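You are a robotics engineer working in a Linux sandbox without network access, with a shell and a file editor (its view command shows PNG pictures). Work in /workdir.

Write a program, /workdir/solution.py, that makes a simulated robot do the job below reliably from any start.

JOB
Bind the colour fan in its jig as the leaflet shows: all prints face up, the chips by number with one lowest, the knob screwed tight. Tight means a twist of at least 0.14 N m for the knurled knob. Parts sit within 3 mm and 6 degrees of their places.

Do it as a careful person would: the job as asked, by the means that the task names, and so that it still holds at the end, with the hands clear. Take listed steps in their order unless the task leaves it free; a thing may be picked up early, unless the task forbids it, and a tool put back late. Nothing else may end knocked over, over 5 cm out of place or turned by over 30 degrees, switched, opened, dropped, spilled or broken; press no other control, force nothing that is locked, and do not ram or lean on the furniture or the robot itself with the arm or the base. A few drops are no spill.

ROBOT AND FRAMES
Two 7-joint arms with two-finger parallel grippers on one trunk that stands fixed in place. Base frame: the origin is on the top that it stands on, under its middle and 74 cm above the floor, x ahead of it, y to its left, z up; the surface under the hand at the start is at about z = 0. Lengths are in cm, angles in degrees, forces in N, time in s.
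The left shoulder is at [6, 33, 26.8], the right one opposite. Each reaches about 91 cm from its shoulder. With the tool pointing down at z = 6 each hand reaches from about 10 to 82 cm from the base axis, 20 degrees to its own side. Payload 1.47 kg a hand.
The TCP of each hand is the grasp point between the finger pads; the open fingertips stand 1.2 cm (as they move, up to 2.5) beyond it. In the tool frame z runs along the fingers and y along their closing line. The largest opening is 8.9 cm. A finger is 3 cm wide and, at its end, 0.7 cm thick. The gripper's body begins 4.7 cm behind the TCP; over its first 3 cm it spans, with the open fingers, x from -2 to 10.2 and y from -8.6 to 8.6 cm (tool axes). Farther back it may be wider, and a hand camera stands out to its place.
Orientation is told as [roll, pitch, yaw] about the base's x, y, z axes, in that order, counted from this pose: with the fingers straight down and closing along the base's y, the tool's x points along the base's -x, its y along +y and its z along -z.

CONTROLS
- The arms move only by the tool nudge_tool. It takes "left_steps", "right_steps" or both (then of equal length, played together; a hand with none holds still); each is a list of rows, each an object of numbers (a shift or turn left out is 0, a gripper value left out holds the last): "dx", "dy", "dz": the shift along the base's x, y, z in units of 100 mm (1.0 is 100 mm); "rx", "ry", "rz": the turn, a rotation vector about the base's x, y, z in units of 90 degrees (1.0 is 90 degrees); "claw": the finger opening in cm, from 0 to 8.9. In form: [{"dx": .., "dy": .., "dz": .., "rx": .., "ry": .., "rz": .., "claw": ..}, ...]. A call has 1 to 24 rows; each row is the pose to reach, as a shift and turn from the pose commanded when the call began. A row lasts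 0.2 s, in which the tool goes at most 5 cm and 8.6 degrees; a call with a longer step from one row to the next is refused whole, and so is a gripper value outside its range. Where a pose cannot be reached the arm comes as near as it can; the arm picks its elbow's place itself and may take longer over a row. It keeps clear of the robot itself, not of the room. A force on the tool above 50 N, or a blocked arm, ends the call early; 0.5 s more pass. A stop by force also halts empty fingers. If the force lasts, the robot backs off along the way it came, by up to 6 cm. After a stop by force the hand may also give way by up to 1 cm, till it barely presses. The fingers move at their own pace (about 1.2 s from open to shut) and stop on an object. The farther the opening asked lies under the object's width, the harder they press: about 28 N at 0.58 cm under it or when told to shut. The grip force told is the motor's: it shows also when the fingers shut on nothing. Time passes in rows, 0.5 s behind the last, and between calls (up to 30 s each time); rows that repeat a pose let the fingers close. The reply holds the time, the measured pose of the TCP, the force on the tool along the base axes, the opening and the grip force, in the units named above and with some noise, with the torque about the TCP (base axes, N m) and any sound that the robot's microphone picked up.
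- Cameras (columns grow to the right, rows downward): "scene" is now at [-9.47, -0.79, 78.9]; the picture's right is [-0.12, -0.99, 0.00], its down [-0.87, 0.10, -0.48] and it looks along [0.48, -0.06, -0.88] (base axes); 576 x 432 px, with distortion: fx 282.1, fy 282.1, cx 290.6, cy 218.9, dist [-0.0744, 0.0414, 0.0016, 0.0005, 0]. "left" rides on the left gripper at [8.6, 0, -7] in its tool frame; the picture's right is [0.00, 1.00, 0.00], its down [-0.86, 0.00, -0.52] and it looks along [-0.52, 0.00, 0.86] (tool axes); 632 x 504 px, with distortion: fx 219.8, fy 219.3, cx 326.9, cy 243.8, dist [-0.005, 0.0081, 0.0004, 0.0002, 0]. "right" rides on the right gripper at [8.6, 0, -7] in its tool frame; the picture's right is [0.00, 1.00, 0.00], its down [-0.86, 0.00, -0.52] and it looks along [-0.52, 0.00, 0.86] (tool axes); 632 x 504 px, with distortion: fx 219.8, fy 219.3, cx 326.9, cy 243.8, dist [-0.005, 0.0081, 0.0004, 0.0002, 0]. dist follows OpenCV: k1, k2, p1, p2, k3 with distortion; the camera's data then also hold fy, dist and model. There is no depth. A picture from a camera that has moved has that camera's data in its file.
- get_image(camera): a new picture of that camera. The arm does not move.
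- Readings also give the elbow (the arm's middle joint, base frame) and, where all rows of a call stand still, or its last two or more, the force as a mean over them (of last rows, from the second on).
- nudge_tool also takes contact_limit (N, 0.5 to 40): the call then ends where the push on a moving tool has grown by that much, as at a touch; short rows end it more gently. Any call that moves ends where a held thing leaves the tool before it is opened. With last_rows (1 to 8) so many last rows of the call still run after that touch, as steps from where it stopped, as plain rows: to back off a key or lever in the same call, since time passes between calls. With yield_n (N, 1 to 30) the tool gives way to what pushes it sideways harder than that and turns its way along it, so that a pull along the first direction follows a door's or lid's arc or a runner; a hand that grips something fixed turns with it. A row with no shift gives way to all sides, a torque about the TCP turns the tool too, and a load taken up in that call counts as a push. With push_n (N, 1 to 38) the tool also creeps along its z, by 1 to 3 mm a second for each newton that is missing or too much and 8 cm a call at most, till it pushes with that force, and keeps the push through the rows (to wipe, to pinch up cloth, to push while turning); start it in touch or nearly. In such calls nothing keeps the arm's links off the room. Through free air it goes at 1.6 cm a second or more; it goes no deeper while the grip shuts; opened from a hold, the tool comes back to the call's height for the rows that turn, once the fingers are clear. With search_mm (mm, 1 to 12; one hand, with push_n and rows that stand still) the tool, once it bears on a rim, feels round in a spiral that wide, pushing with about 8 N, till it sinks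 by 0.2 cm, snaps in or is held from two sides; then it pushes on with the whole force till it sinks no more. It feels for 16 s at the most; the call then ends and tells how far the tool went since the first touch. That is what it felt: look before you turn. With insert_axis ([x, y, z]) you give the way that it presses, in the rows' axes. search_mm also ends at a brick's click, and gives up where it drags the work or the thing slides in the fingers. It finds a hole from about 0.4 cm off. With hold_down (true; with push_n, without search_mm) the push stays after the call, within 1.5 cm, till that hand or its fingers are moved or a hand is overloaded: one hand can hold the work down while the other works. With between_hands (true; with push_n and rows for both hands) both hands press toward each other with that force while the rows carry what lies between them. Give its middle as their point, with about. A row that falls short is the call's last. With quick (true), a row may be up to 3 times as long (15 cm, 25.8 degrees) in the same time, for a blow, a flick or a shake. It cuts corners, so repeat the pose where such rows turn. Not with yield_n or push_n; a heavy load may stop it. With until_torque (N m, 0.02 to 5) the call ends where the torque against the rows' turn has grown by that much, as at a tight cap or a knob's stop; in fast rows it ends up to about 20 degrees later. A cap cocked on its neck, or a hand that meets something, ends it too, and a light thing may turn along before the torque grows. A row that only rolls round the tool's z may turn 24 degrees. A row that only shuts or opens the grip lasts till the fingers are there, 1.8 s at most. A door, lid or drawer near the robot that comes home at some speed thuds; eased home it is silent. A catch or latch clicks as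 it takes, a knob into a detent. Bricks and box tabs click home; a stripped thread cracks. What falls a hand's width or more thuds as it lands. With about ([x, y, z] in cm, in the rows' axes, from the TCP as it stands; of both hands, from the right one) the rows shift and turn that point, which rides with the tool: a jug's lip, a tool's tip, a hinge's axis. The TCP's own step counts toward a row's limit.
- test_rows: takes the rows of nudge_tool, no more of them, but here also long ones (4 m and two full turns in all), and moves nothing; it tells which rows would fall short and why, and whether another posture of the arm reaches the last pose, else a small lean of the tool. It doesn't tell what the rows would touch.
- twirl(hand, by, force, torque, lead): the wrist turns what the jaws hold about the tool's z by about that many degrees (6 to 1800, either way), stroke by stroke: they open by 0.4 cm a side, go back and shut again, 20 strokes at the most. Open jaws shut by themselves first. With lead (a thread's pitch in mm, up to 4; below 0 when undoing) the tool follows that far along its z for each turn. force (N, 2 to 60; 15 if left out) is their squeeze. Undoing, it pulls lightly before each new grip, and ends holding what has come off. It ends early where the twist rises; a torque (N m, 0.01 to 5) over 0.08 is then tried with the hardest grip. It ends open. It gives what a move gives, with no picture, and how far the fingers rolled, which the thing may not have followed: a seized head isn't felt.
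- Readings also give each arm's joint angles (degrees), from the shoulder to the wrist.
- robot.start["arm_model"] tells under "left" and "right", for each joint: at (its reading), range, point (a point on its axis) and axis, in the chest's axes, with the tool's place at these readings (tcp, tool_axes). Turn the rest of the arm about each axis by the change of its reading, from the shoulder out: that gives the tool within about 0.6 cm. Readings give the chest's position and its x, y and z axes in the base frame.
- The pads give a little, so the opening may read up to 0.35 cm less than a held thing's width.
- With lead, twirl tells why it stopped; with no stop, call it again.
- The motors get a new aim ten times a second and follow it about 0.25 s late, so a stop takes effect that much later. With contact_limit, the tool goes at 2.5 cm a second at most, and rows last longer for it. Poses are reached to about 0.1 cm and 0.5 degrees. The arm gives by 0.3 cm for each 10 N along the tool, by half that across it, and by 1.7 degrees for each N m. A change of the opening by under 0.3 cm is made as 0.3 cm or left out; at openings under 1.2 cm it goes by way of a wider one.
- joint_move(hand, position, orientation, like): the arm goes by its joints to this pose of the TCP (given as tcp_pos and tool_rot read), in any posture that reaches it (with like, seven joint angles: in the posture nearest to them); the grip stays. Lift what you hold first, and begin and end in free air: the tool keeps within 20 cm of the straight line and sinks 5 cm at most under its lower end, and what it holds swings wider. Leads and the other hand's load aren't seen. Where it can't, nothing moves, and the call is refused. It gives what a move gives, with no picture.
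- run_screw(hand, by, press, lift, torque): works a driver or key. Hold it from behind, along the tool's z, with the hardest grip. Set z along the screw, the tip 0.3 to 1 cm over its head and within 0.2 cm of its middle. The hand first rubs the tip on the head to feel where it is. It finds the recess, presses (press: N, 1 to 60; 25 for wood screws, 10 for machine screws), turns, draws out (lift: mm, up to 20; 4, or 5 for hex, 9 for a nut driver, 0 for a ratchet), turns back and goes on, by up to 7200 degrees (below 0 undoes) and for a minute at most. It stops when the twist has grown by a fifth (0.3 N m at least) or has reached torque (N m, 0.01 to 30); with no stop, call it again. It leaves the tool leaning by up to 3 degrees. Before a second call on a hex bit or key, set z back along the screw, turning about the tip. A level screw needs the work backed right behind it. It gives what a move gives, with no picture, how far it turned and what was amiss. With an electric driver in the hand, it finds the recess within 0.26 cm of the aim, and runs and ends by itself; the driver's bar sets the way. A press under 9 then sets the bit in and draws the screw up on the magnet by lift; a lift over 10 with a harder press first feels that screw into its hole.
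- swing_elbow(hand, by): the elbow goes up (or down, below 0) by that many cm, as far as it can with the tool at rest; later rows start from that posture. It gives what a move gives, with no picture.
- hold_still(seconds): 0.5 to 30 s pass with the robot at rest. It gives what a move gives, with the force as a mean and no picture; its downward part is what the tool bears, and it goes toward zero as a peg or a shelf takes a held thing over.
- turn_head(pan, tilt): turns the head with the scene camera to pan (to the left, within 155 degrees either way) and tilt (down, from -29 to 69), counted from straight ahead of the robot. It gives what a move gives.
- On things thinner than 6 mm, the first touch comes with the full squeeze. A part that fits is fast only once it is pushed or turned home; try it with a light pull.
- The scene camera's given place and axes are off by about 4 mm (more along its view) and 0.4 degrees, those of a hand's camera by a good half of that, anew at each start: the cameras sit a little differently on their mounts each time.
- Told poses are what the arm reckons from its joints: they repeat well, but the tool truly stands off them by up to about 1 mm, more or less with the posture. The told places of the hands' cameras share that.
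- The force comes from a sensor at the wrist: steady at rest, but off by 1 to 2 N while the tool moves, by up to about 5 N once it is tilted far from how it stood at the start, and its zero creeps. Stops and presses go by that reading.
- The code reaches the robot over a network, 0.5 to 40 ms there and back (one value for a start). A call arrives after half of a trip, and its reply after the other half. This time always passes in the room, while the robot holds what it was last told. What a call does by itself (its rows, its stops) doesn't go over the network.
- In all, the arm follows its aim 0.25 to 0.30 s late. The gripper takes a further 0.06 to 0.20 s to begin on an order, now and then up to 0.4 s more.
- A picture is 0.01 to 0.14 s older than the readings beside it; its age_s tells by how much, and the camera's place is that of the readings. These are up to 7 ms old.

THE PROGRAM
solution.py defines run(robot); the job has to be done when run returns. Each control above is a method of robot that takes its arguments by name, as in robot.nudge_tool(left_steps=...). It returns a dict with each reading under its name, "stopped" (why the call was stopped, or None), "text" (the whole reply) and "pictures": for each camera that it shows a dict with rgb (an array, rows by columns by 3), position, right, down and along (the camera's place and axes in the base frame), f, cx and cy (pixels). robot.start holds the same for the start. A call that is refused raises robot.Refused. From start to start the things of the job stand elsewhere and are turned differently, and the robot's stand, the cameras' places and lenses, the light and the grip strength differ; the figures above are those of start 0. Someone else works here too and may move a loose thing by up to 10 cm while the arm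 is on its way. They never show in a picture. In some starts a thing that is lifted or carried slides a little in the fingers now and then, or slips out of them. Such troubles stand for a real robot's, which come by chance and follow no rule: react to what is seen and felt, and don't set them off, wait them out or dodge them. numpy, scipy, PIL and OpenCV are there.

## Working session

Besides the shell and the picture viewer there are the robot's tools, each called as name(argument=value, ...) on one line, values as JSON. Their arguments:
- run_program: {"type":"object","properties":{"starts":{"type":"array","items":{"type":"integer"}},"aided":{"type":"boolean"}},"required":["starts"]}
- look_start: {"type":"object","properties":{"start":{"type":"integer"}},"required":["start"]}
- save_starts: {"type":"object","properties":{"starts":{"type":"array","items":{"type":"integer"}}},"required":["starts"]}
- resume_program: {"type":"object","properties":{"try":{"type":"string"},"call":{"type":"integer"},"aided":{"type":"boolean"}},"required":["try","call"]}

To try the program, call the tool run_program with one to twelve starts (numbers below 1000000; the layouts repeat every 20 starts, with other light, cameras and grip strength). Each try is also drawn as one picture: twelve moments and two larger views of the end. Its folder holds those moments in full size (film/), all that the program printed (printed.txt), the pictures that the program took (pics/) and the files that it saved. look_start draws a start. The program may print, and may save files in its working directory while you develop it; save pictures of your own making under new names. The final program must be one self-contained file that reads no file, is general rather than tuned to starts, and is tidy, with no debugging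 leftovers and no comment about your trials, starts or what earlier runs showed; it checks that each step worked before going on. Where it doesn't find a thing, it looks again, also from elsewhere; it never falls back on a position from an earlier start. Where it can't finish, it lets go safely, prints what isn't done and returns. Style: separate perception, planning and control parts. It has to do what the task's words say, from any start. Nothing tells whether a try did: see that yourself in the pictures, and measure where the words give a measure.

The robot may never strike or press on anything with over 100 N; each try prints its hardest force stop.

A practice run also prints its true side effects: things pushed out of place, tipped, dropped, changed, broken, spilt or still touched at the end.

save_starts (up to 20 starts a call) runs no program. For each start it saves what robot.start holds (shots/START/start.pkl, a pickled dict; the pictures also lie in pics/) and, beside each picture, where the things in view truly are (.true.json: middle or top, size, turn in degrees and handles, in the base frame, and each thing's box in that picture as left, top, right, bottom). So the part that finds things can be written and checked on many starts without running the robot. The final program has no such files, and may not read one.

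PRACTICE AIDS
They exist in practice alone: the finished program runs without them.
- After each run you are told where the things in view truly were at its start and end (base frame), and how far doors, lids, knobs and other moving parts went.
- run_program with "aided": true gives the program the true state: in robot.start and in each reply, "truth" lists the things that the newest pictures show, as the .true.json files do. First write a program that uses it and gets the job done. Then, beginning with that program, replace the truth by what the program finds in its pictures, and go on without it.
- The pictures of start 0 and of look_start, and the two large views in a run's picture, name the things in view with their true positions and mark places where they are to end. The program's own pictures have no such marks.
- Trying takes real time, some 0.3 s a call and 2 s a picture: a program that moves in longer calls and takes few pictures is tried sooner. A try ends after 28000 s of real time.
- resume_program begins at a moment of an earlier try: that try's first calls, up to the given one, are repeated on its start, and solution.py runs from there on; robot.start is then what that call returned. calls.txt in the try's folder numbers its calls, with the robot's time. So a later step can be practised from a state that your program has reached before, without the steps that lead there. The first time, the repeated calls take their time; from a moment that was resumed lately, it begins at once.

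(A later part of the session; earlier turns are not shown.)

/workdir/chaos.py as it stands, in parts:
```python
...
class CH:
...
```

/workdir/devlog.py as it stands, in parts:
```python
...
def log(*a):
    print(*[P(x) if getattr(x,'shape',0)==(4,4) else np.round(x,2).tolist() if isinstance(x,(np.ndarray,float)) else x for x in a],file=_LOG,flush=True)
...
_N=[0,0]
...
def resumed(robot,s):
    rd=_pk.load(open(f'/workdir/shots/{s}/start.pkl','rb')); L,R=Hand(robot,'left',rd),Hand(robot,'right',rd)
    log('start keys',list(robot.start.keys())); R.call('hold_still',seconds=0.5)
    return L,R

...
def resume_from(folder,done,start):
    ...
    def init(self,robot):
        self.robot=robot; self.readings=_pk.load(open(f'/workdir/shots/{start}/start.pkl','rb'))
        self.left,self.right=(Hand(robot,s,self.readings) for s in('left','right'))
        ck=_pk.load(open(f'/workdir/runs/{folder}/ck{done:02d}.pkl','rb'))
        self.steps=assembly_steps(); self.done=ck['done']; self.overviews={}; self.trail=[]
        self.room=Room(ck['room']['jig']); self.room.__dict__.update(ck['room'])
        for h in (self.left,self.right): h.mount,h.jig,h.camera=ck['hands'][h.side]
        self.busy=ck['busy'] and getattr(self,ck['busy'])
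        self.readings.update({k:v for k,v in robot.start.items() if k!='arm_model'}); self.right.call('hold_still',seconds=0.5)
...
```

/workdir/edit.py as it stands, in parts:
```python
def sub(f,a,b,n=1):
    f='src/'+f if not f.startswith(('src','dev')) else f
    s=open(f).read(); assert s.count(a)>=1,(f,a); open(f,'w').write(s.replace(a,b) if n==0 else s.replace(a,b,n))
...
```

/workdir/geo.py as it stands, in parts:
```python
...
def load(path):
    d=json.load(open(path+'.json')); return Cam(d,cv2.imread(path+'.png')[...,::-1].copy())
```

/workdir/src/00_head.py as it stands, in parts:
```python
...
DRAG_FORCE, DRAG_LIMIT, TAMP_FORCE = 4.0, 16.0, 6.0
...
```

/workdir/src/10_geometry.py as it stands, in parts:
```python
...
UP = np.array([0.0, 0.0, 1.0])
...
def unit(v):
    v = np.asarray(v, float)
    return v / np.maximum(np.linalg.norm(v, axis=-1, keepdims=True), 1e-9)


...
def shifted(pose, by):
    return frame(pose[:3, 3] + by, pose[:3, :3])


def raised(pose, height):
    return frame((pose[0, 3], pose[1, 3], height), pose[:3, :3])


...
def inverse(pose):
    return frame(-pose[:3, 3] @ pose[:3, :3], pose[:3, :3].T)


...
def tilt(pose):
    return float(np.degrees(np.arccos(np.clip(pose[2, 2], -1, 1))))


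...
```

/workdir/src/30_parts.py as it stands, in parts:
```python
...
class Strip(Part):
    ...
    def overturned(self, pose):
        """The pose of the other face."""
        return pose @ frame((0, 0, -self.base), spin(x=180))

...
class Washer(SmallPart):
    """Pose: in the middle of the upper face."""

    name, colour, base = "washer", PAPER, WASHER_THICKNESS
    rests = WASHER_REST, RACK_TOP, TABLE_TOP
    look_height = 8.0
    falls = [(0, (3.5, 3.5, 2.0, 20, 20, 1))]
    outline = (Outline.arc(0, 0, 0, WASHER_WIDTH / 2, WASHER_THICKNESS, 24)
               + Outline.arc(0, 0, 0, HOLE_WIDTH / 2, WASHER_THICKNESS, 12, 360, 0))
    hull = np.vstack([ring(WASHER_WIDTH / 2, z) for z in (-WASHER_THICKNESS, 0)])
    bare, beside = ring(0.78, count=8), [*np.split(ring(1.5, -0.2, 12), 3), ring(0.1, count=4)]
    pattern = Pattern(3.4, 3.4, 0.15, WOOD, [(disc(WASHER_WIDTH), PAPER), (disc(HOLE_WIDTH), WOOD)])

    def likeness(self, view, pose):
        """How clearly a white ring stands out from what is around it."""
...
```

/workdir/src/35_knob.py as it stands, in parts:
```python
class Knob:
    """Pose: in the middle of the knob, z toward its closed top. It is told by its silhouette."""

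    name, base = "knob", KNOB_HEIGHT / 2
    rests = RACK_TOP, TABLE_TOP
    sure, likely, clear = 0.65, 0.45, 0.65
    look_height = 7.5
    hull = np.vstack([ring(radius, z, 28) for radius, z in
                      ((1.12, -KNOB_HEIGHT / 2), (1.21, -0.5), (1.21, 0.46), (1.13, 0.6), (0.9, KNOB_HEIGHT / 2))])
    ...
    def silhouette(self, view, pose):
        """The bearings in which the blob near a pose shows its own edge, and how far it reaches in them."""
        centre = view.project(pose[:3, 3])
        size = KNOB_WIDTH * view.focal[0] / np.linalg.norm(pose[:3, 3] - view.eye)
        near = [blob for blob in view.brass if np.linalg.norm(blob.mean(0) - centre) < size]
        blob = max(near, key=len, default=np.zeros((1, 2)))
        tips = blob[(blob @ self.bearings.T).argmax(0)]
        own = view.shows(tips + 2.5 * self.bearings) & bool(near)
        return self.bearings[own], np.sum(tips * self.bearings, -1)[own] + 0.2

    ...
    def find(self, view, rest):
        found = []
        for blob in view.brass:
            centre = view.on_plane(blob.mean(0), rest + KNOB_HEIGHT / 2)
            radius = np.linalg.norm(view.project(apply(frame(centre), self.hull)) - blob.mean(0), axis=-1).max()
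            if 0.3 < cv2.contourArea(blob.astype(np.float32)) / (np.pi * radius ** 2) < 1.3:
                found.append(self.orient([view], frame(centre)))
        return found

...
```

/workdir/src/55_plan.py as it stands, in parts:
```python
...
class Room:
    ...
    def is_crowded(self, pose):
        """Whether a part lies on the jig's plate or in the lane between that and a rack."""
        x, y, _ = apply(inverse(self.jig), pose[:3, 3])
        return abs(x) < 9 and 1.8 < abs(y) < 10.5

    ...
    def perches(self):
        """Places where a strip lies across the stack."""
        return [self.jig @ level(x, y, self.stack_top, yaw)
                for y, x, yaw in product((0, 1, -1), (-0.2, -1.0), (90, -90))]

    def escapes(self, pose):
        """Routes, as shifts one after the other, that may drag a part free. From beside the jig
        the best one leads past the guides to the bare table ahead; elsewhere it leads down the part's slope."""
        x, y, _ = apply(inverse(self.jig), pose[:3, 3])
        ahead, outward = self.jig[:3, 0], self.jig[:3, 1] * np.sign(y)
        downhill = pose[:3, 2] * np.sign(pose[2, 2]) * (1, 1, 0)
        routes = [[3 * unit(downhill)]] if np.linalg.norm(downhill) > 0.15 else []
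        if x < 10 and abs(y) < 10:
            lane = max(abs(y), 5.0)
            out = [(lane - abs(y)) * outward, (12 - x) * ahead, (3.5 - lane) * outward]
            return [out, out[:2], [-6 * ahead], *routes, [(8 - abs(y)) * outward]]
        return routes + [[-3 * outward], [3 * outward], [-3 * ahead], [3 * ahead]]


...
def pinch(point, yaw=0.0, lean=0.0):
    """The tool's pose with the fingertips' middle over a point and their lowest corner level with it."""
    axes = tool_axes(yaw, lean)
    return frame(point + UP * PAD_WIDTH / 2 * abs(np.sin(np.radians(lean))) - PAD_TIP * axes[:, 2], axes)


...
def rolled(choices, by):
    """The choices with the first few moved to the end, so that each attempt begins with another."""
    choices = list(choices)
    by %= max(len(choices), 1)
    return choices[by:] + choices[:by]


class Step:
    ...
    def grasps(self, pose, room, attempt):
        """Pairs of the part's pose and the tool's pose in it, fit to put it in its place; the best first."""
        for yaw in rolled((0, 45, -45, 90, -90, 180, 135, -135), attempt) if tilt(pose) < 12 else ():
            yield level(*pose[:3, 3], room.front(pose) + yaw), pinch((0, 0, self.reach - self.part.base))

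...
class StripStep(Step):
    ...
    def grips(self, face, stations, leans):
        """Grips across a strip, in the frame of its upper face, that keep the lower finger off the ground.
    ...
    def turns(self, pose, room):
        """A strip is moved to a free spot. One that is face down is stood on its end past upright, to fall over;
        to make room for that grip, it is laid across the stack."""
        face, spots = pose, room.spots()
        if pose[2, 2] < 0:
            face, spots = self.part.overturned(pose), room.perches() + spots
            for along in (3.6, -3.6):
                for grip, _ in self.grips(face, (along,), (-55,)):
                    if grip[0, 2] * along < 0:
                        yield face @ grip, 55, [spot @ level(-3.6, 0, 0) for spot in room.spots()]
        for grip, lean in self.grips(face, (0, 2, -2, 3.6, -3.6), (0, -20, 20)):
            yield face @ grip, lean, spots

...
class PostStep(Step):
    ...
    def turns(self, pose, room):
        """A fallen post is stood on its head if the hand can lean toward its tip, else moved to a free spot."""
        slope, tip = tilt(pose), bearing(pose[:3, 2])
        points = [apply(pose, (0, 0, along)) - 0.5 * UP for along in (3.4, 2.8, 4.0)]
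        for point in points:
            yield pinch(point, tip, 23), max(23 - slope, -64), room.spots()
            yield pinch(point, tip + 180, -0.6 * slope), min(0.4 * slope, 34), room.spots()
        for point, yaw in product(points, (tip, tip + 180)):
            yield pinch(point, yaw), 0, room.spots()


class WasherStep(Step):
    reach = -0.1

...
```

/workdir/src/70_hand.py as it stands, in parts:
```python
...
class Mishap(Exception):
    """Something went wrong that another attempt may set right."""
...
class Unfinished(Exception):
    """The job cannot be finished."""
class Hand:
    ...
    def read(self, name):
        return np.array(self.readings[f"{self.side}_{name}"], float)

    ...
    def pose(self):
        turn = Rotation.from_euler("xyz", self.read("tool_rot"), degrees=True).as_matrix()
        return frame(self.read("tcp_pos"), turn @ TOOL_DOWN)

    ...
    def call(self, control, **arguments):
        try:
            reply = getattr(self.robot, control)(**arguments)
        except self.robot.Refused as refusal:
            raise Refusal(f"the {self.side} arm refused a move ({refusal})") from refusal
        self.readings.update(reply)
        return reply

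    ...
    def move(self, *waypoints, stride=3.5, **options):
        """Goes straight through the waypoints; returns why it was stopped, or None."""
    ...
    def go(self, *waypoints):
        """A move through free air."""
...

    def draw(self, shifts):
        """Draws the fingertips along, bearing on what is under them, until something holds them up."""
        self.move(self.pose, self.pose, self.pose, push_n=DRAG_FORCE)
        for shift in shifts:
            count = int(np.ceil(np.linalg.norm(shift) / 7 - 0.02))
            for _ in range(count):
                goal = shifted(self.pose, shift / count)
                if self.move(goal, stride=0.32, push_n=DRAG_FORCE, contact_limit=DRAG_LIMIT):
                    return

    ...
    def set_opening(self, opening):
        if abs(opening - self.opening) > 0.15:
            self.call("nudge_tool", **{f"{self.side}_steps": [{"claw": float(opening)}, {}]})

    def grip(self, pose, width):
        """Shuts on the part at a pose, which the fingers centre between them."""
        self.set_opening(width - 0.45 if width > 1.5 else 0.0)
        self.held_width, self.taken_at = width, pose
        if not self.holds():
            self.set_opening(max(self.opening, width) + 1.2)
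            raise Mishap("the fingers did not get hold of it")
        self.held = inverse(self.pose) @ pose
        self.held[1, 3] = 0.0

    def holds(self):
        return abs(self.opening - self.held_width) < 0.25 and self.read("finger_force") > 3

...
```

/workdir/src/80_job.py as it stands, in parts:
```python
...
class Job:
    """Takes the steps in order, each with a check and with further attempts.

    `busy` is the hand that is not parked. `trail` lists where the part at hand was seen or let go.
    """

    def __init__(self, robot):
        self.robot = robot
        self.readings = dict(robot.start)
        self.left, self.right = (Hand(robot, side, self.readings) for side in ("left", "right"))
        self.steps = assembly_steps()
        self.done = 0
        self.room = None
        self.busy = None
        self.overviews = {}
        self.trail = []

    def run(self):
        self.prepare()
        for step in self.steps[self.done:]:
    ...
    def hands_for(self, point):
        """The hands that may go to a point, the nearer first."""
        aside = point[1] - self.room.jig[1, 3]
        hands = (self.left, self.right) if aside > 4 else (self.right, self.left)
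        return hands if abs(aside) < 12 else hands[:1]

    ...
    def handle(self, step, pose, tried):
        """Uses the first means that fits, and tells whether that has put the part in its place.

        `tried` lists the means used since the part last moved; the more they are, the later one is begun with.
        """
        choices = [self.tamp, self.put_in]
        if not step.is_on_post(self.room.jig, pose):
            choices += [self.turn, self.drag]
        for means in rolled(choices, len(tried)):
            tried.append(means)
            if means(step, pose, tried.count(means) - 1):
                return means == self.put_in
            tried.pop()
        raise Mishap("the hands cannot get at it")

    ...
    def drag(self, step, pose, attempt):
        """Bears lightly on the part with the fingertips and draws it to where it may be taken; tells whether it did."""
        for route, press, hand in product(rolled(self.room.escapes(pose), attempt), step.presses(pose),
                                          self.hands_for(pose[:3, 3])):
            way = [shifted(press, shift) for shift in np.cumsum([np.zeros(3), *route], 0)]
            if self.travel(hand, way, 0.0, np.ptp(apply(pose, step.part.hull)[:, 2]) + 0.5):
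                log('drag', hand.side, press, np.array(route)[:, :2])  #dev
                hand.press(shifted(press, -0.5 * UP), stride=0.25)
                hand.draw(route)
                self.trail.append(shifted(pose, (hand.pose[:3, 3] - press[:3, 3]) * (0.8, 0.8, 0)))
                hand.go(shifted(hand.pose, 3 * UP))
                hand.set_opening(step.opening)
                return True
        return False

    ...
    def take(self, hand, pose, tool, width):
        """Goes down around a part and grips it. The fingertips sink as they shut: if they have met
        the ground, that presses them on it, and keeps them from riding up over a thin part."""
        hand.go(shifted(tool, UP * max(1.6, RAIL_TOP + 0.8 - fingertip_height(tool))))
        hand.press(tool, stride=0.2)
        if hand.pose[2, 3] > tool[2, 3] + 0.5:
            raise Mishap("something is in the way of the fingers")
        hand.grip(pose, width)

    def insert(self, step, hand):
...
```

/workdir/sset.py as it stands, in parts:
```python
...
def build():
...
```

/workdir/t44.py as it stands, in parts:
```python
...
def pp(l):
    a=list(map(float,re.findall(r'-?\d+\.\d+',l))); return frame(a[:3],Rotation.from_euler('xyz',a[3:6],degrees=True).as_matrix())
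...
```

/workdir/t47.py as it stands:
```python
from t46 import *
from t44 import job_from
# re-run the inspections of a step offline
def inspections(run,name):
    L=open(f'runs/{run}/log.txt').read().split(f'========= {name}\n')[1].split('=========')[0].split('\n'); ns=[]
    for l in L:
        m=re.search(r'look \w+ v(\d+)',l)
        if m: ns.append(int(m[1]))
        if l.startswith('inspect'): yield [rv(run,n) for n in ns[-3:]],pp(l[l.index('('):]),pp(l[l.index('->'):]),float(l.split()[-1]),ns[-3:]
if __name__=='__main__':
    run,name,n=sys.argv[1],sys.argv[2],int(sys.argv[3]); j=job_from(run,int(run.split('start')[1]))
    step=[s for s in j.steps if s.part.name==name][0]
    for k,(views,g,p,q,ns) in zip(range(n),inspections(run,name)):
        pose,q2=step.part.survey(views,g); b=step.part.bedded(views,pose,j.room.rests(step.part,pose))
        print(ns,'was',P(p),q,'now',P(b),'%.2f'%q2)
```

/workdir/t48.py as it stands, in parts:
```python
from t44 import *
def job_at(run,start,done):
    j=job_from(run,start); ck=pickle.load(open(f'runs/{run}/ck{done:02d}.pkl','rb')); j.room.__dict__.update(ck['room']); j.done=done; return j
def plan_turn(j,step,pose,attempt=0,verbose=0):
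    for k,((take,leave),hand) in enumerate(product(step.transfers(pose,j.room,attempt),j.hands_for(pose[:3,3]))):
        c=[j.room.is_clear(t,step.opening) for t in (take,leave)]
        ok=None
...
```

View /workdir/a.png

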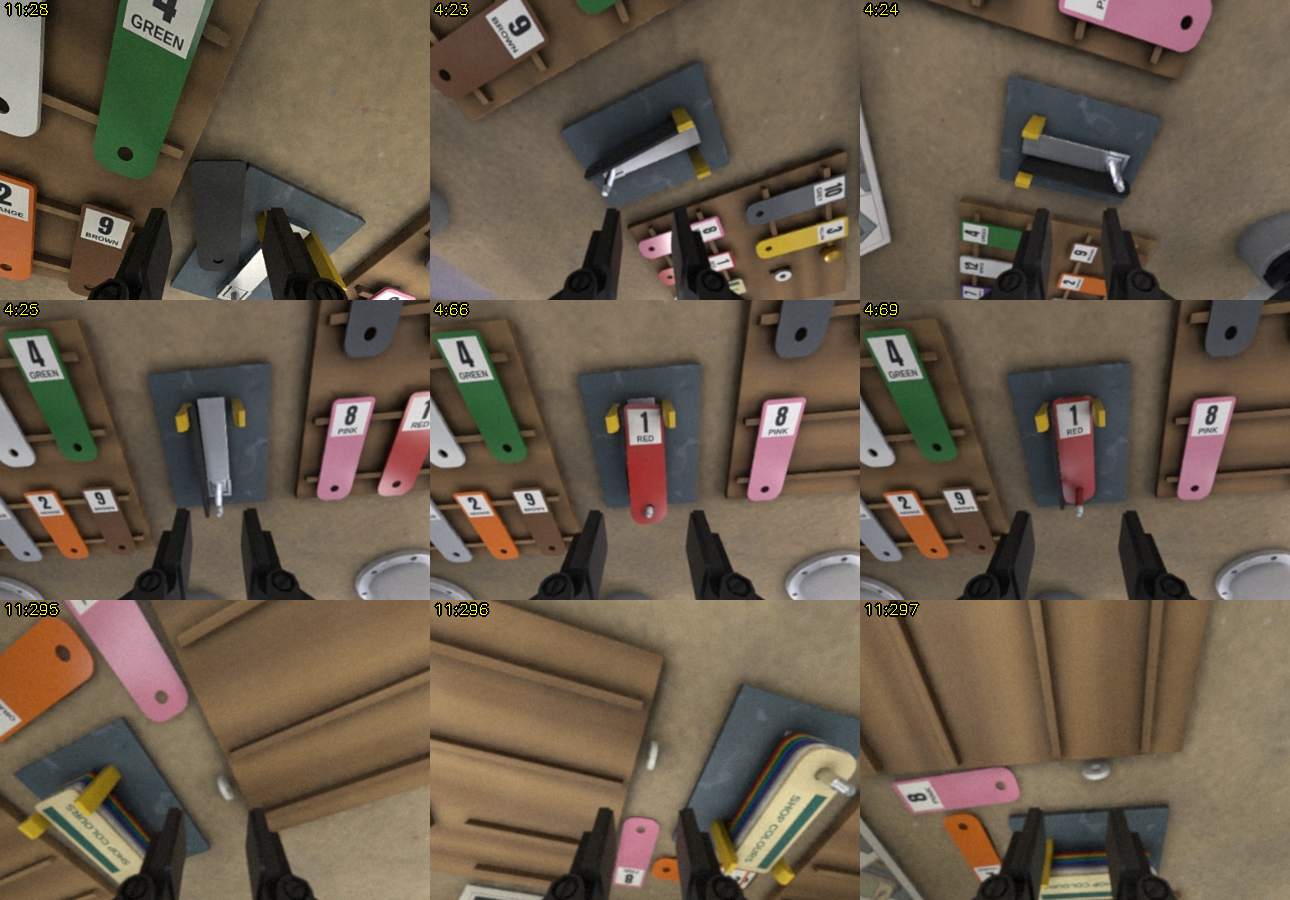

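```bash
cd /workdir && cat edit.py && python3 - <<'E'
from edit import *
sub('35_knob.py','blob = max(near, key=len, default=np.zeros((1, 2)))','blob = max(near, key=area, default=np.zeros((1, 2)))')
sub('35_knob.py','0.3 < cv2.contourArea(blob.astype(np.float32)) / (np.pi * radius ** 2) < 1.3','0.3 < area(blob) / (np.pi * radius ** 2) < 1.3')
sub('35_knob.py','class Knob:','''def area(contour):
    return cv2.contourArea(contour.astype(np.float32))


class Knob:''')
sub('55_plan.py','''        face, spots = pose, room.spots()
        if pose[2, 2] < 0:
            face, spots = self.part.overturned(pose), room.perches() + spots
''','''        face, goals = pose, [room.spots()]
        if pose[2, 2] < 0:
            face, goals = self.part.overturned(pose), [room.perches(), room.spots()]
''')
sub('55_plan.py','''        for grip, lean in self.grips(face, (0, 2, -2, 3.6, -3.6), (0, -20, 20)):
            yield face @ grip, lean, spots''','''        for spots, (grip, lean) in product(goals, self.grips(face, (0, 2, -2, 3.6, -3.6), (0, -20, 20))):
            yield face @ grip, lean, spots''')
sub('55_plan.py','''        for yaw in rolled((0, 45, -45, 90, -90, 180, 135, -135), attempt) if tilt(pose) < 12 else ():
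''','''        yaws = (0, 45, -45, 90, -90) + (() if room.is_crowded(pose) else (180, 135, -135))
        for yaw in rolled(yaws, attempt) if tilt(pose) < 12 else ():
''')
sub('30_parts.py','falls = [(0, (3.5, 3.5, 2.0, 20, 20, 1))]','falls = [(0, (3.5, 3.5, 2.0, 20, 20, 1)), (70, (3.5, 3.5, 1.5, 15, 1, 120))]')
E
python3 t47.py 031_start11 washer 3
python3 - <<'E'
from t48 import *
for run,s in (('031_start0',0),('031_start11',11)):
  for done in (2,3,5,8,11,14):
    j=job_at(run,s,done); j.room.stack_top=j.steps[done].seat; st=j.steps[done]; print('---',done,j.room.stack_top)
    t=time.time(); plan_turn(j,st,j.room.jig@pp('(12.49 0.04 0.00 | 180.0 0.0 89.6)'),0,0)
    plan_turn(j,st,j.room.jig@pp('(-0.2 1.0 %.2f | 180.0 0.0 89.6)'%j.room.stack_top),0,0); print('%.1fs'%(time.time()-t))
E
```

```text
def sub(f,a,b,n=1):
    f='src/'+f if not f.startswith(('src','dev')) else f
    s=open(f).read(); assert s.count(a)>=1,(f,a); open(f,'w').write(s.replace(a,b) if n==0 else s.replace(a,b,n))
def cut(f,a,b,new):
    f='src/'+f if not f.startswith(('src','dev')) else f
    s=open(f).read(); i=s.index(a); j=s.index(b,i+1) if b else len(s); open(f,'w').write(s[:i]+new+s[j:])
[291, 292, 293] was (40.33 -23.96 2.39 | 0.9 1.2 0.0) 1.0 now (40.29 -23.96 2.30 | 0.0 0.0 0.0) 1.00
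[295, 296, 297] was (30.13 -5.96 1.82 | -55.9 30.3 6.8) 0.63 now (29.85 -5.77 1.08 | 94.7 3.2 -176.4) 0.80
[298, 299, 300] was (52.55 -21.65 2.31 | -53.0 -14.7 -2.8) 0.41 now (46.64 -9.77 4.84 | 10.1 -1.0 1.8) 0.44
--- 2 2.3
152 right (12.52 3.64 2.15 | 180.0 0.0 89.6) (-0.20 4.60 4.80 | -180.0 0.0 90.0) [True, True] True
1 left (-0.16 6.65 4.28 | -180.0 -55.0 -90.4) (12.50 0.19 9.88 | -180.0 55.0 90.0) [True, True] True
0.5s
--- 3 2.54
152 right (12.52 3.64 2.15 | 180.0 0.0 89.6) (-0.20 4.60 5.04 | -180.0 0.0 90.0) [True, True] True
1 left (-0.16 6.65 4.52 | -180.0 -55.0 -90.4) (12.50 0.19 9.88 | -180.0 55.0 90.0) [True, True] True
0.5s
--- 5 3.0200000000000005
56 right (12.50 2.04 2.15 | 180.0 0.0 89.6) (-0.20 3.00 5.52 | -180.0 0.0 90.0) [True, True] True
1 left (-0.16 6.65 5.00 | -180.0 -55.0 -90.4) (12.50 0.19 9.88 | -180.0 55.0 90.0) [True, True] True
0.4s
--- 8 3.740000000000001
0 right (12.49 0.04 2.15 | 180.0 0.0 89.6) (-0.20 -0.00 6.24 | -180.0 0.0 90.0) [True, True] True
1 left (-0.16 6.65 5.72 | -180.0 -55.0 -90.4) (12.50 0.19 9.88 | -180.0 55.0 90.0) [True, True] True
0.3s
--- 11 4.460000000000002
0 right (12.49 0.04 2.15 | 180.0 0.0 89.6) (-0.20 -0.00 6.96 | -180.0 0.0 90.0) [True, True] True
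1 left (-0.16 6.65 6.44 | -180.0 -55.0 -90.4) (12.50 0.19 9.88 | -180.0 55.0 90.0) [True, True] True
0.3s
--- 14 5.180000000000002
0 right (12.49 0.04 2.15 | 180.0 0.0 89.6) (-0.20 -0.00 7.68 | -180.0 0.0 90.0) [True, True] True
1 left (-0.16 6.65 7.16 | -180.0 -55.0 -90.4) (12.50 0.19 9.90 | -180.0 55.0 90.0) [True, True] True
0.3s
--- 2 2.3
152 right (12.52 3.64 2.15 | 180.0 0.0 89.6) (-0.20 4.60 4.80 | 180.0 0.0 90.0) [True, True] True
1 left (-0.16 6.65 4.28 | -180.0 -55.0 -90.4) (12.50 0.19 9.88 | -180.0 55.0 90.0) [True, True] True
0.5s
--- 3 2.54
152 right (12.52 3.64 2.15 | 180.0 0.0 89.6) (-0.20 4.60 5.04 | 180.0 0.0 90.0) [True, True] True
1 left (-0.16 6.65 4.52 | -180.0 -55.0 -90.4) (12.50 0.19 9.88 | -180.0 55.0 90.0) [True, True] True
0.6s
--- 5 3.0200000000000005
56 right (12.50 2.04 2.15 | 180.0 0.0 89.6) (-0.20 3.00 5.52 | 180.0 0.0 90.0) [True, True] True
1 left (-0.16 6.65 5.00 | -180.0 -55.0 -90.4) (12.50 0.19 9.88 | -180.0 55.0 90.0) [True, True] True
0.4s
--- 8 3.740000000000001
0 right (12.49 0.04 2.15 | 180.0 0.0 89.6) (-0.20 0.00 6.24 | 180.0 0.0 90.0) [True, True] True
1 left (-0.16 6.65 5.72 | -180.0 -55.0 -90.4) (12.50 0.19 9.88 | -180.0 55.0 90.0) [True, True] True
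0.2s
--- 11 4.460000000000002
0 right (12.49 0.04 2.15 | 180.0 0.0 89.6) (-0.20 0.00 6.96 | 180.0 0.0 90.0) [True, True] True
1 left (-0.16 6.65 6.44 | -180.0 -55.0 -90.4) (12.50 0.19 9.88 | -180.0 55.0 90.0) [True, True] True
0.2s
--- 14 5.180000000000002
0 right (12.49 0.04 2.15 | 180.0 0.0 89.6) (-0.20 0.00 7.68 | 180.0 0.0 90.0) [True, True] True
1 left (-0.16 6.65 7.16 | -180.0 -55.0 -90.4) (12.50 0.19 9.90 | -180.0 55.0 90.0) [True, True] True
0.3s
```

```bash
cd /workdir && python3 - <<'E'
from edit import *
sub('70_hand.py','''    def draw(self, shifts):
        """Draws the fingertips along, bearing on what is under them, until something holds them up."""
        self.move(self.pose, self.pose, self.pose, push_n=DRAG_FORCE)
''','''    def bear(self):
        """Bears down lightly. If only one finger rests on something, returns the direction of the other."""
        torque = self.read("wrist_torque")
        self.move(self.pose, self.pose, self.pose, push_n=DRAG_FORCE)
        twist = (self.read("wrist_torque") - torque) @ self.pose[:3, 0]
        log('bear', twist, torque, self.read("wrist_torque"))  #dev
        return np.sign(twist) * unit(self.pose[:3, 1] * (1, 1, 0)) if abs(twist) > 0.03 else None

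    def draw(self, shifts):
        """Draws the fingertips along, bearing on what is under them, until something holds them up."""
        self.bear()
''')
sub('70_hand.py','''        """Shuts on the part at a pose, which the fingers centre between them."""
        self.set_opening(width - 0.45 if width > 1.5 else 0.0)
        self.held_width, self.taken_at = width, pose
        if not self.holds():
            self.set_opening(max(self.opening, width) + 1.2)
            raise Mishap("the fingers did not get hold of it")
        self.held = inverse(self.pose) @ pose
        self.held[1, 3] = 0.0
''','''        """Shuts on the part at a pose, which the fingers centre between them; tells whether they hold it."""
        opening = self.opening
        self.set_opening(width - 0.45 if width > 1.5 else 0.0)
        self.held_width, self.taken_at = width, pose
        if not self.holds():
            self.set_opening(opening)
            return False
        self.held = inverse(self.pose) @ pose
        self.held[1, 3] = 0.0
        return True
''')
sub('80_job.py','''        hand.press(tool, stride=0.2)
        if hand.pose[2, 3] > tool[2, 3] + 0.5:
            raise Mishap("something is in the way of the fingers")
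        hand.grip(pose, width)
''','''        touched = hand.press(tool, stride=0.2)
        if hand.pose[2, 3] > tool[2, 3] + 0.5 or not hand.grip(pose, width):
            self.free_side = hand.bear() if touched else None
            raise Mishap("the fingers did not get hold of it")
''')
sub('80_job.py','''`trail` lists where the part at hand was seen or let go.
''','''`trail` lists where the part at hand was seen or let go.
    `free_side` points away from what has just kept a finger from getting beside it.
''')
sub('80_job.py','''        self.trail = []

    def run''','''        self.trail = []
        self.free_side = None

    def run''')
sub('80_job.py','''        for means in rolled(choices, len(tried)):
            tried.append(means)
            if means(step, pose, tried.count(means) - 1):
                return means == self.put_in
''','''        for means in rolled(choices, len(tried) if self.free_side is None else -1):
            tried.append(means)
            if means(step, pose, tried.count(means) - 1):
                return means == self.put_in
''')
sub('80_job.py','''the more they are, the later one is begun with.
''','''the more they are, the later one is begun with.
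        A part that lies too close to something is dragged away from that first.
''')
sub('80_job.py','''        """Bears lightly on the part with the fingertips and draws it to where it may be taken; tells whether it did."""
        for route, press, hand in product(rolled(self.room.escapes(pose), attempt), step.presses(pose),
                                          self.hands_for(pose[:3, 3])):
''','''        """Bears on the part with the fingertips and draws it to where it may be taken; tells whether it did."""
        routes, self.free_side = rolled(self.room.escapes(pose, self.free_side), attempt), None
        for route, press, hand in product(routes, step.presses(pose), self.hands_for(pose[:3, 3])):
''')
sub('80_job.py','''        hand.go(shifted(tool, UP * max(1.6''','''        self.free_side = None
        hand.go(shifted(tool, UP * max(1.6''')
sub('55_plan.py','''    def escapes(self, pose):
        """Routes, as shifts one after the other, that may drag a part free. From beside the jig
        the best one leads past the guides to the bare table ahead; elsewhere it leads down the part's slope."""
''','''    def escapes(self, pose, free_side):
        """Routes, as shifts one after the other, that may drag a part free. From beside the jig the best one
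        leads past the guides to the bare table ahead; elsewhere it leads down the part's slope or to its free side."""
''')
sub('55_plan.py','''        routes = [[3 * unit(downhill)]] if np.linalg.norm(downhill) > 0.15 else []
''','''        routes = [[3 * unit(downhill)]] if np.linalg.norm(downhill) > 0.15 else []
        routes += [] if free_side is None else [[3 * free_side]]
''')
sub('55_plan.py','''        for point, yaw in product(points, (tip, tip + 180)):
            yield pinch(point, yaw), 0, room.spots()
''','''        for point, yaw in product(points, (tip, tip + 180)):
            yield pinch(point, yaw), 0, room.spots()

    def presses(self, pose):
        return super().presses(pose) if tilt(pose) > 45 else ()
''')
E
sed -i 's/self.overviews={}; self.trail=\[\]/self.overviews={}; self.trail=[]; self.free_side=None/' devlog.py
cat cP.py
cat > cR.py <<'E'
# per-start trouble; the run ends at the first failed step
import glob as _gl
CONF=eval(open('/workdir/conf.txt').read()) if False else __CONF__
_init1=Job.__init__
def _init2(self,robot):
    _init1(self,robot)
    CH.flips=set(); CH.threads=set(); CH.again={}; CH.flip=False
    for key,c in CONF:
        if np.allclose(key,np.r_[self.right.pose[:3,3],self.left.pose[:3,3]],atol=0.03):
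            for k,v in c.items(): setattr(CH,k,v)
            break
    else: print('NO CONF')
Job.__init__=_init2
_turns0=StripStep.turns
StripStep.turns=lambda self,pose,room:_turns0(self,self.part.overturned(pose) if CH.flip and pose[2,2]>0 else pose,room)
_put0=Job.put_in
def _put(self,step,pose,attempt):
    n=step.part.name
    CH.flip=n in CH.flips and pose[2,2]>0
    if CH.flip: return False
    if n in CH.flips: CH.flips.discard(n); log('CHAOS flipped',n)
    if n in CH.dropped and CH.again.get(n): CH.again[n]-=1; CH.dropped.discard(n)
    return _put0(self,step,pose,attempt)
Job.put_in=_put
_lower0=Job.lower
def _lower(self,step,hand,start,height):
    n=step.part.name
    if n in CH.threads:
        CH.threads.discard(n); hand.go(start)
        z=start[2,3]-CH.rng.uniform(0,min(2.5,start[2,3]-height-0.5))
        hand.press(raised(start,z)); log('CHAOS drop',n,inverse(hand.jig)@hand.pose@hand.held)
        side=hand.side; w=hand.opening
        hand.call('nudge_tool',**{side+'_steps':[{'claw':w+0.9},{}]})
        hand.call('nudge_tool',**{side+'_steps':[{'claw':max(w-0.5,0)},{}]})
        raise Mishap('THREAD')
    return _lower0(self,step,hand,start,height)
Job.lower=_lower
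_insp2=Job.inspect
def _insp3(self,part,guess):
    if _N[0]-CH.mark>getattr(CH,'cap',240): raise Unfinished('CAP '+part.name)
    return _insp2(self,part,guess)
Job.inspect=_insp3
_inst1=Job.install
def _inst(self,step):
    CH.mark=_N[0]; _inst1(self,step)
Job.install=_inst
E
cat > mk.py <<'E'
import pickle,subprocess
def mk(conf):
    L=[]
    for s,c in conf.items():
        d=pickle.load(open(f'shots/{s}/start.pkl','rb')); L.append((list(d['right_tcp_pos'])+list(d['left_tcp_pos']),c))
    open('cS.py','w').write(open('cR.py').read().replace("eval(open('/workdir/conf.txt').read()) if False else __CONF__",repr(L)))
    subprocess.run('./build.sh chaos.py cS.py',shell=True,check=True)
E
python3 - <<'E'
from mk import mk
post=dict(kinds=('post',),upto=1,near=0.4)
mk({0:dict(kinds=('washer','knob'),flips={'chip 2','chip 9'},again={'washer':1,'knob':1},near=0.75),
    11:dict(kinds=('chip','cover'),near=0.0),
    1:post,3:post,6:post,7:post,9:post,10:post})
E
```

```text
CH.kinds=('post',); CH.upto=1; CH.near=0.6; _seed[0]=5
class _Stop(Unfinished): pass
_insp1=Job.inspect
def _insp(self,part,guess):
    r=_insp1(self,part,guess)
    if CH.dropped: raise _Stop('data')
    return r
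Job.inspect=_insp
```

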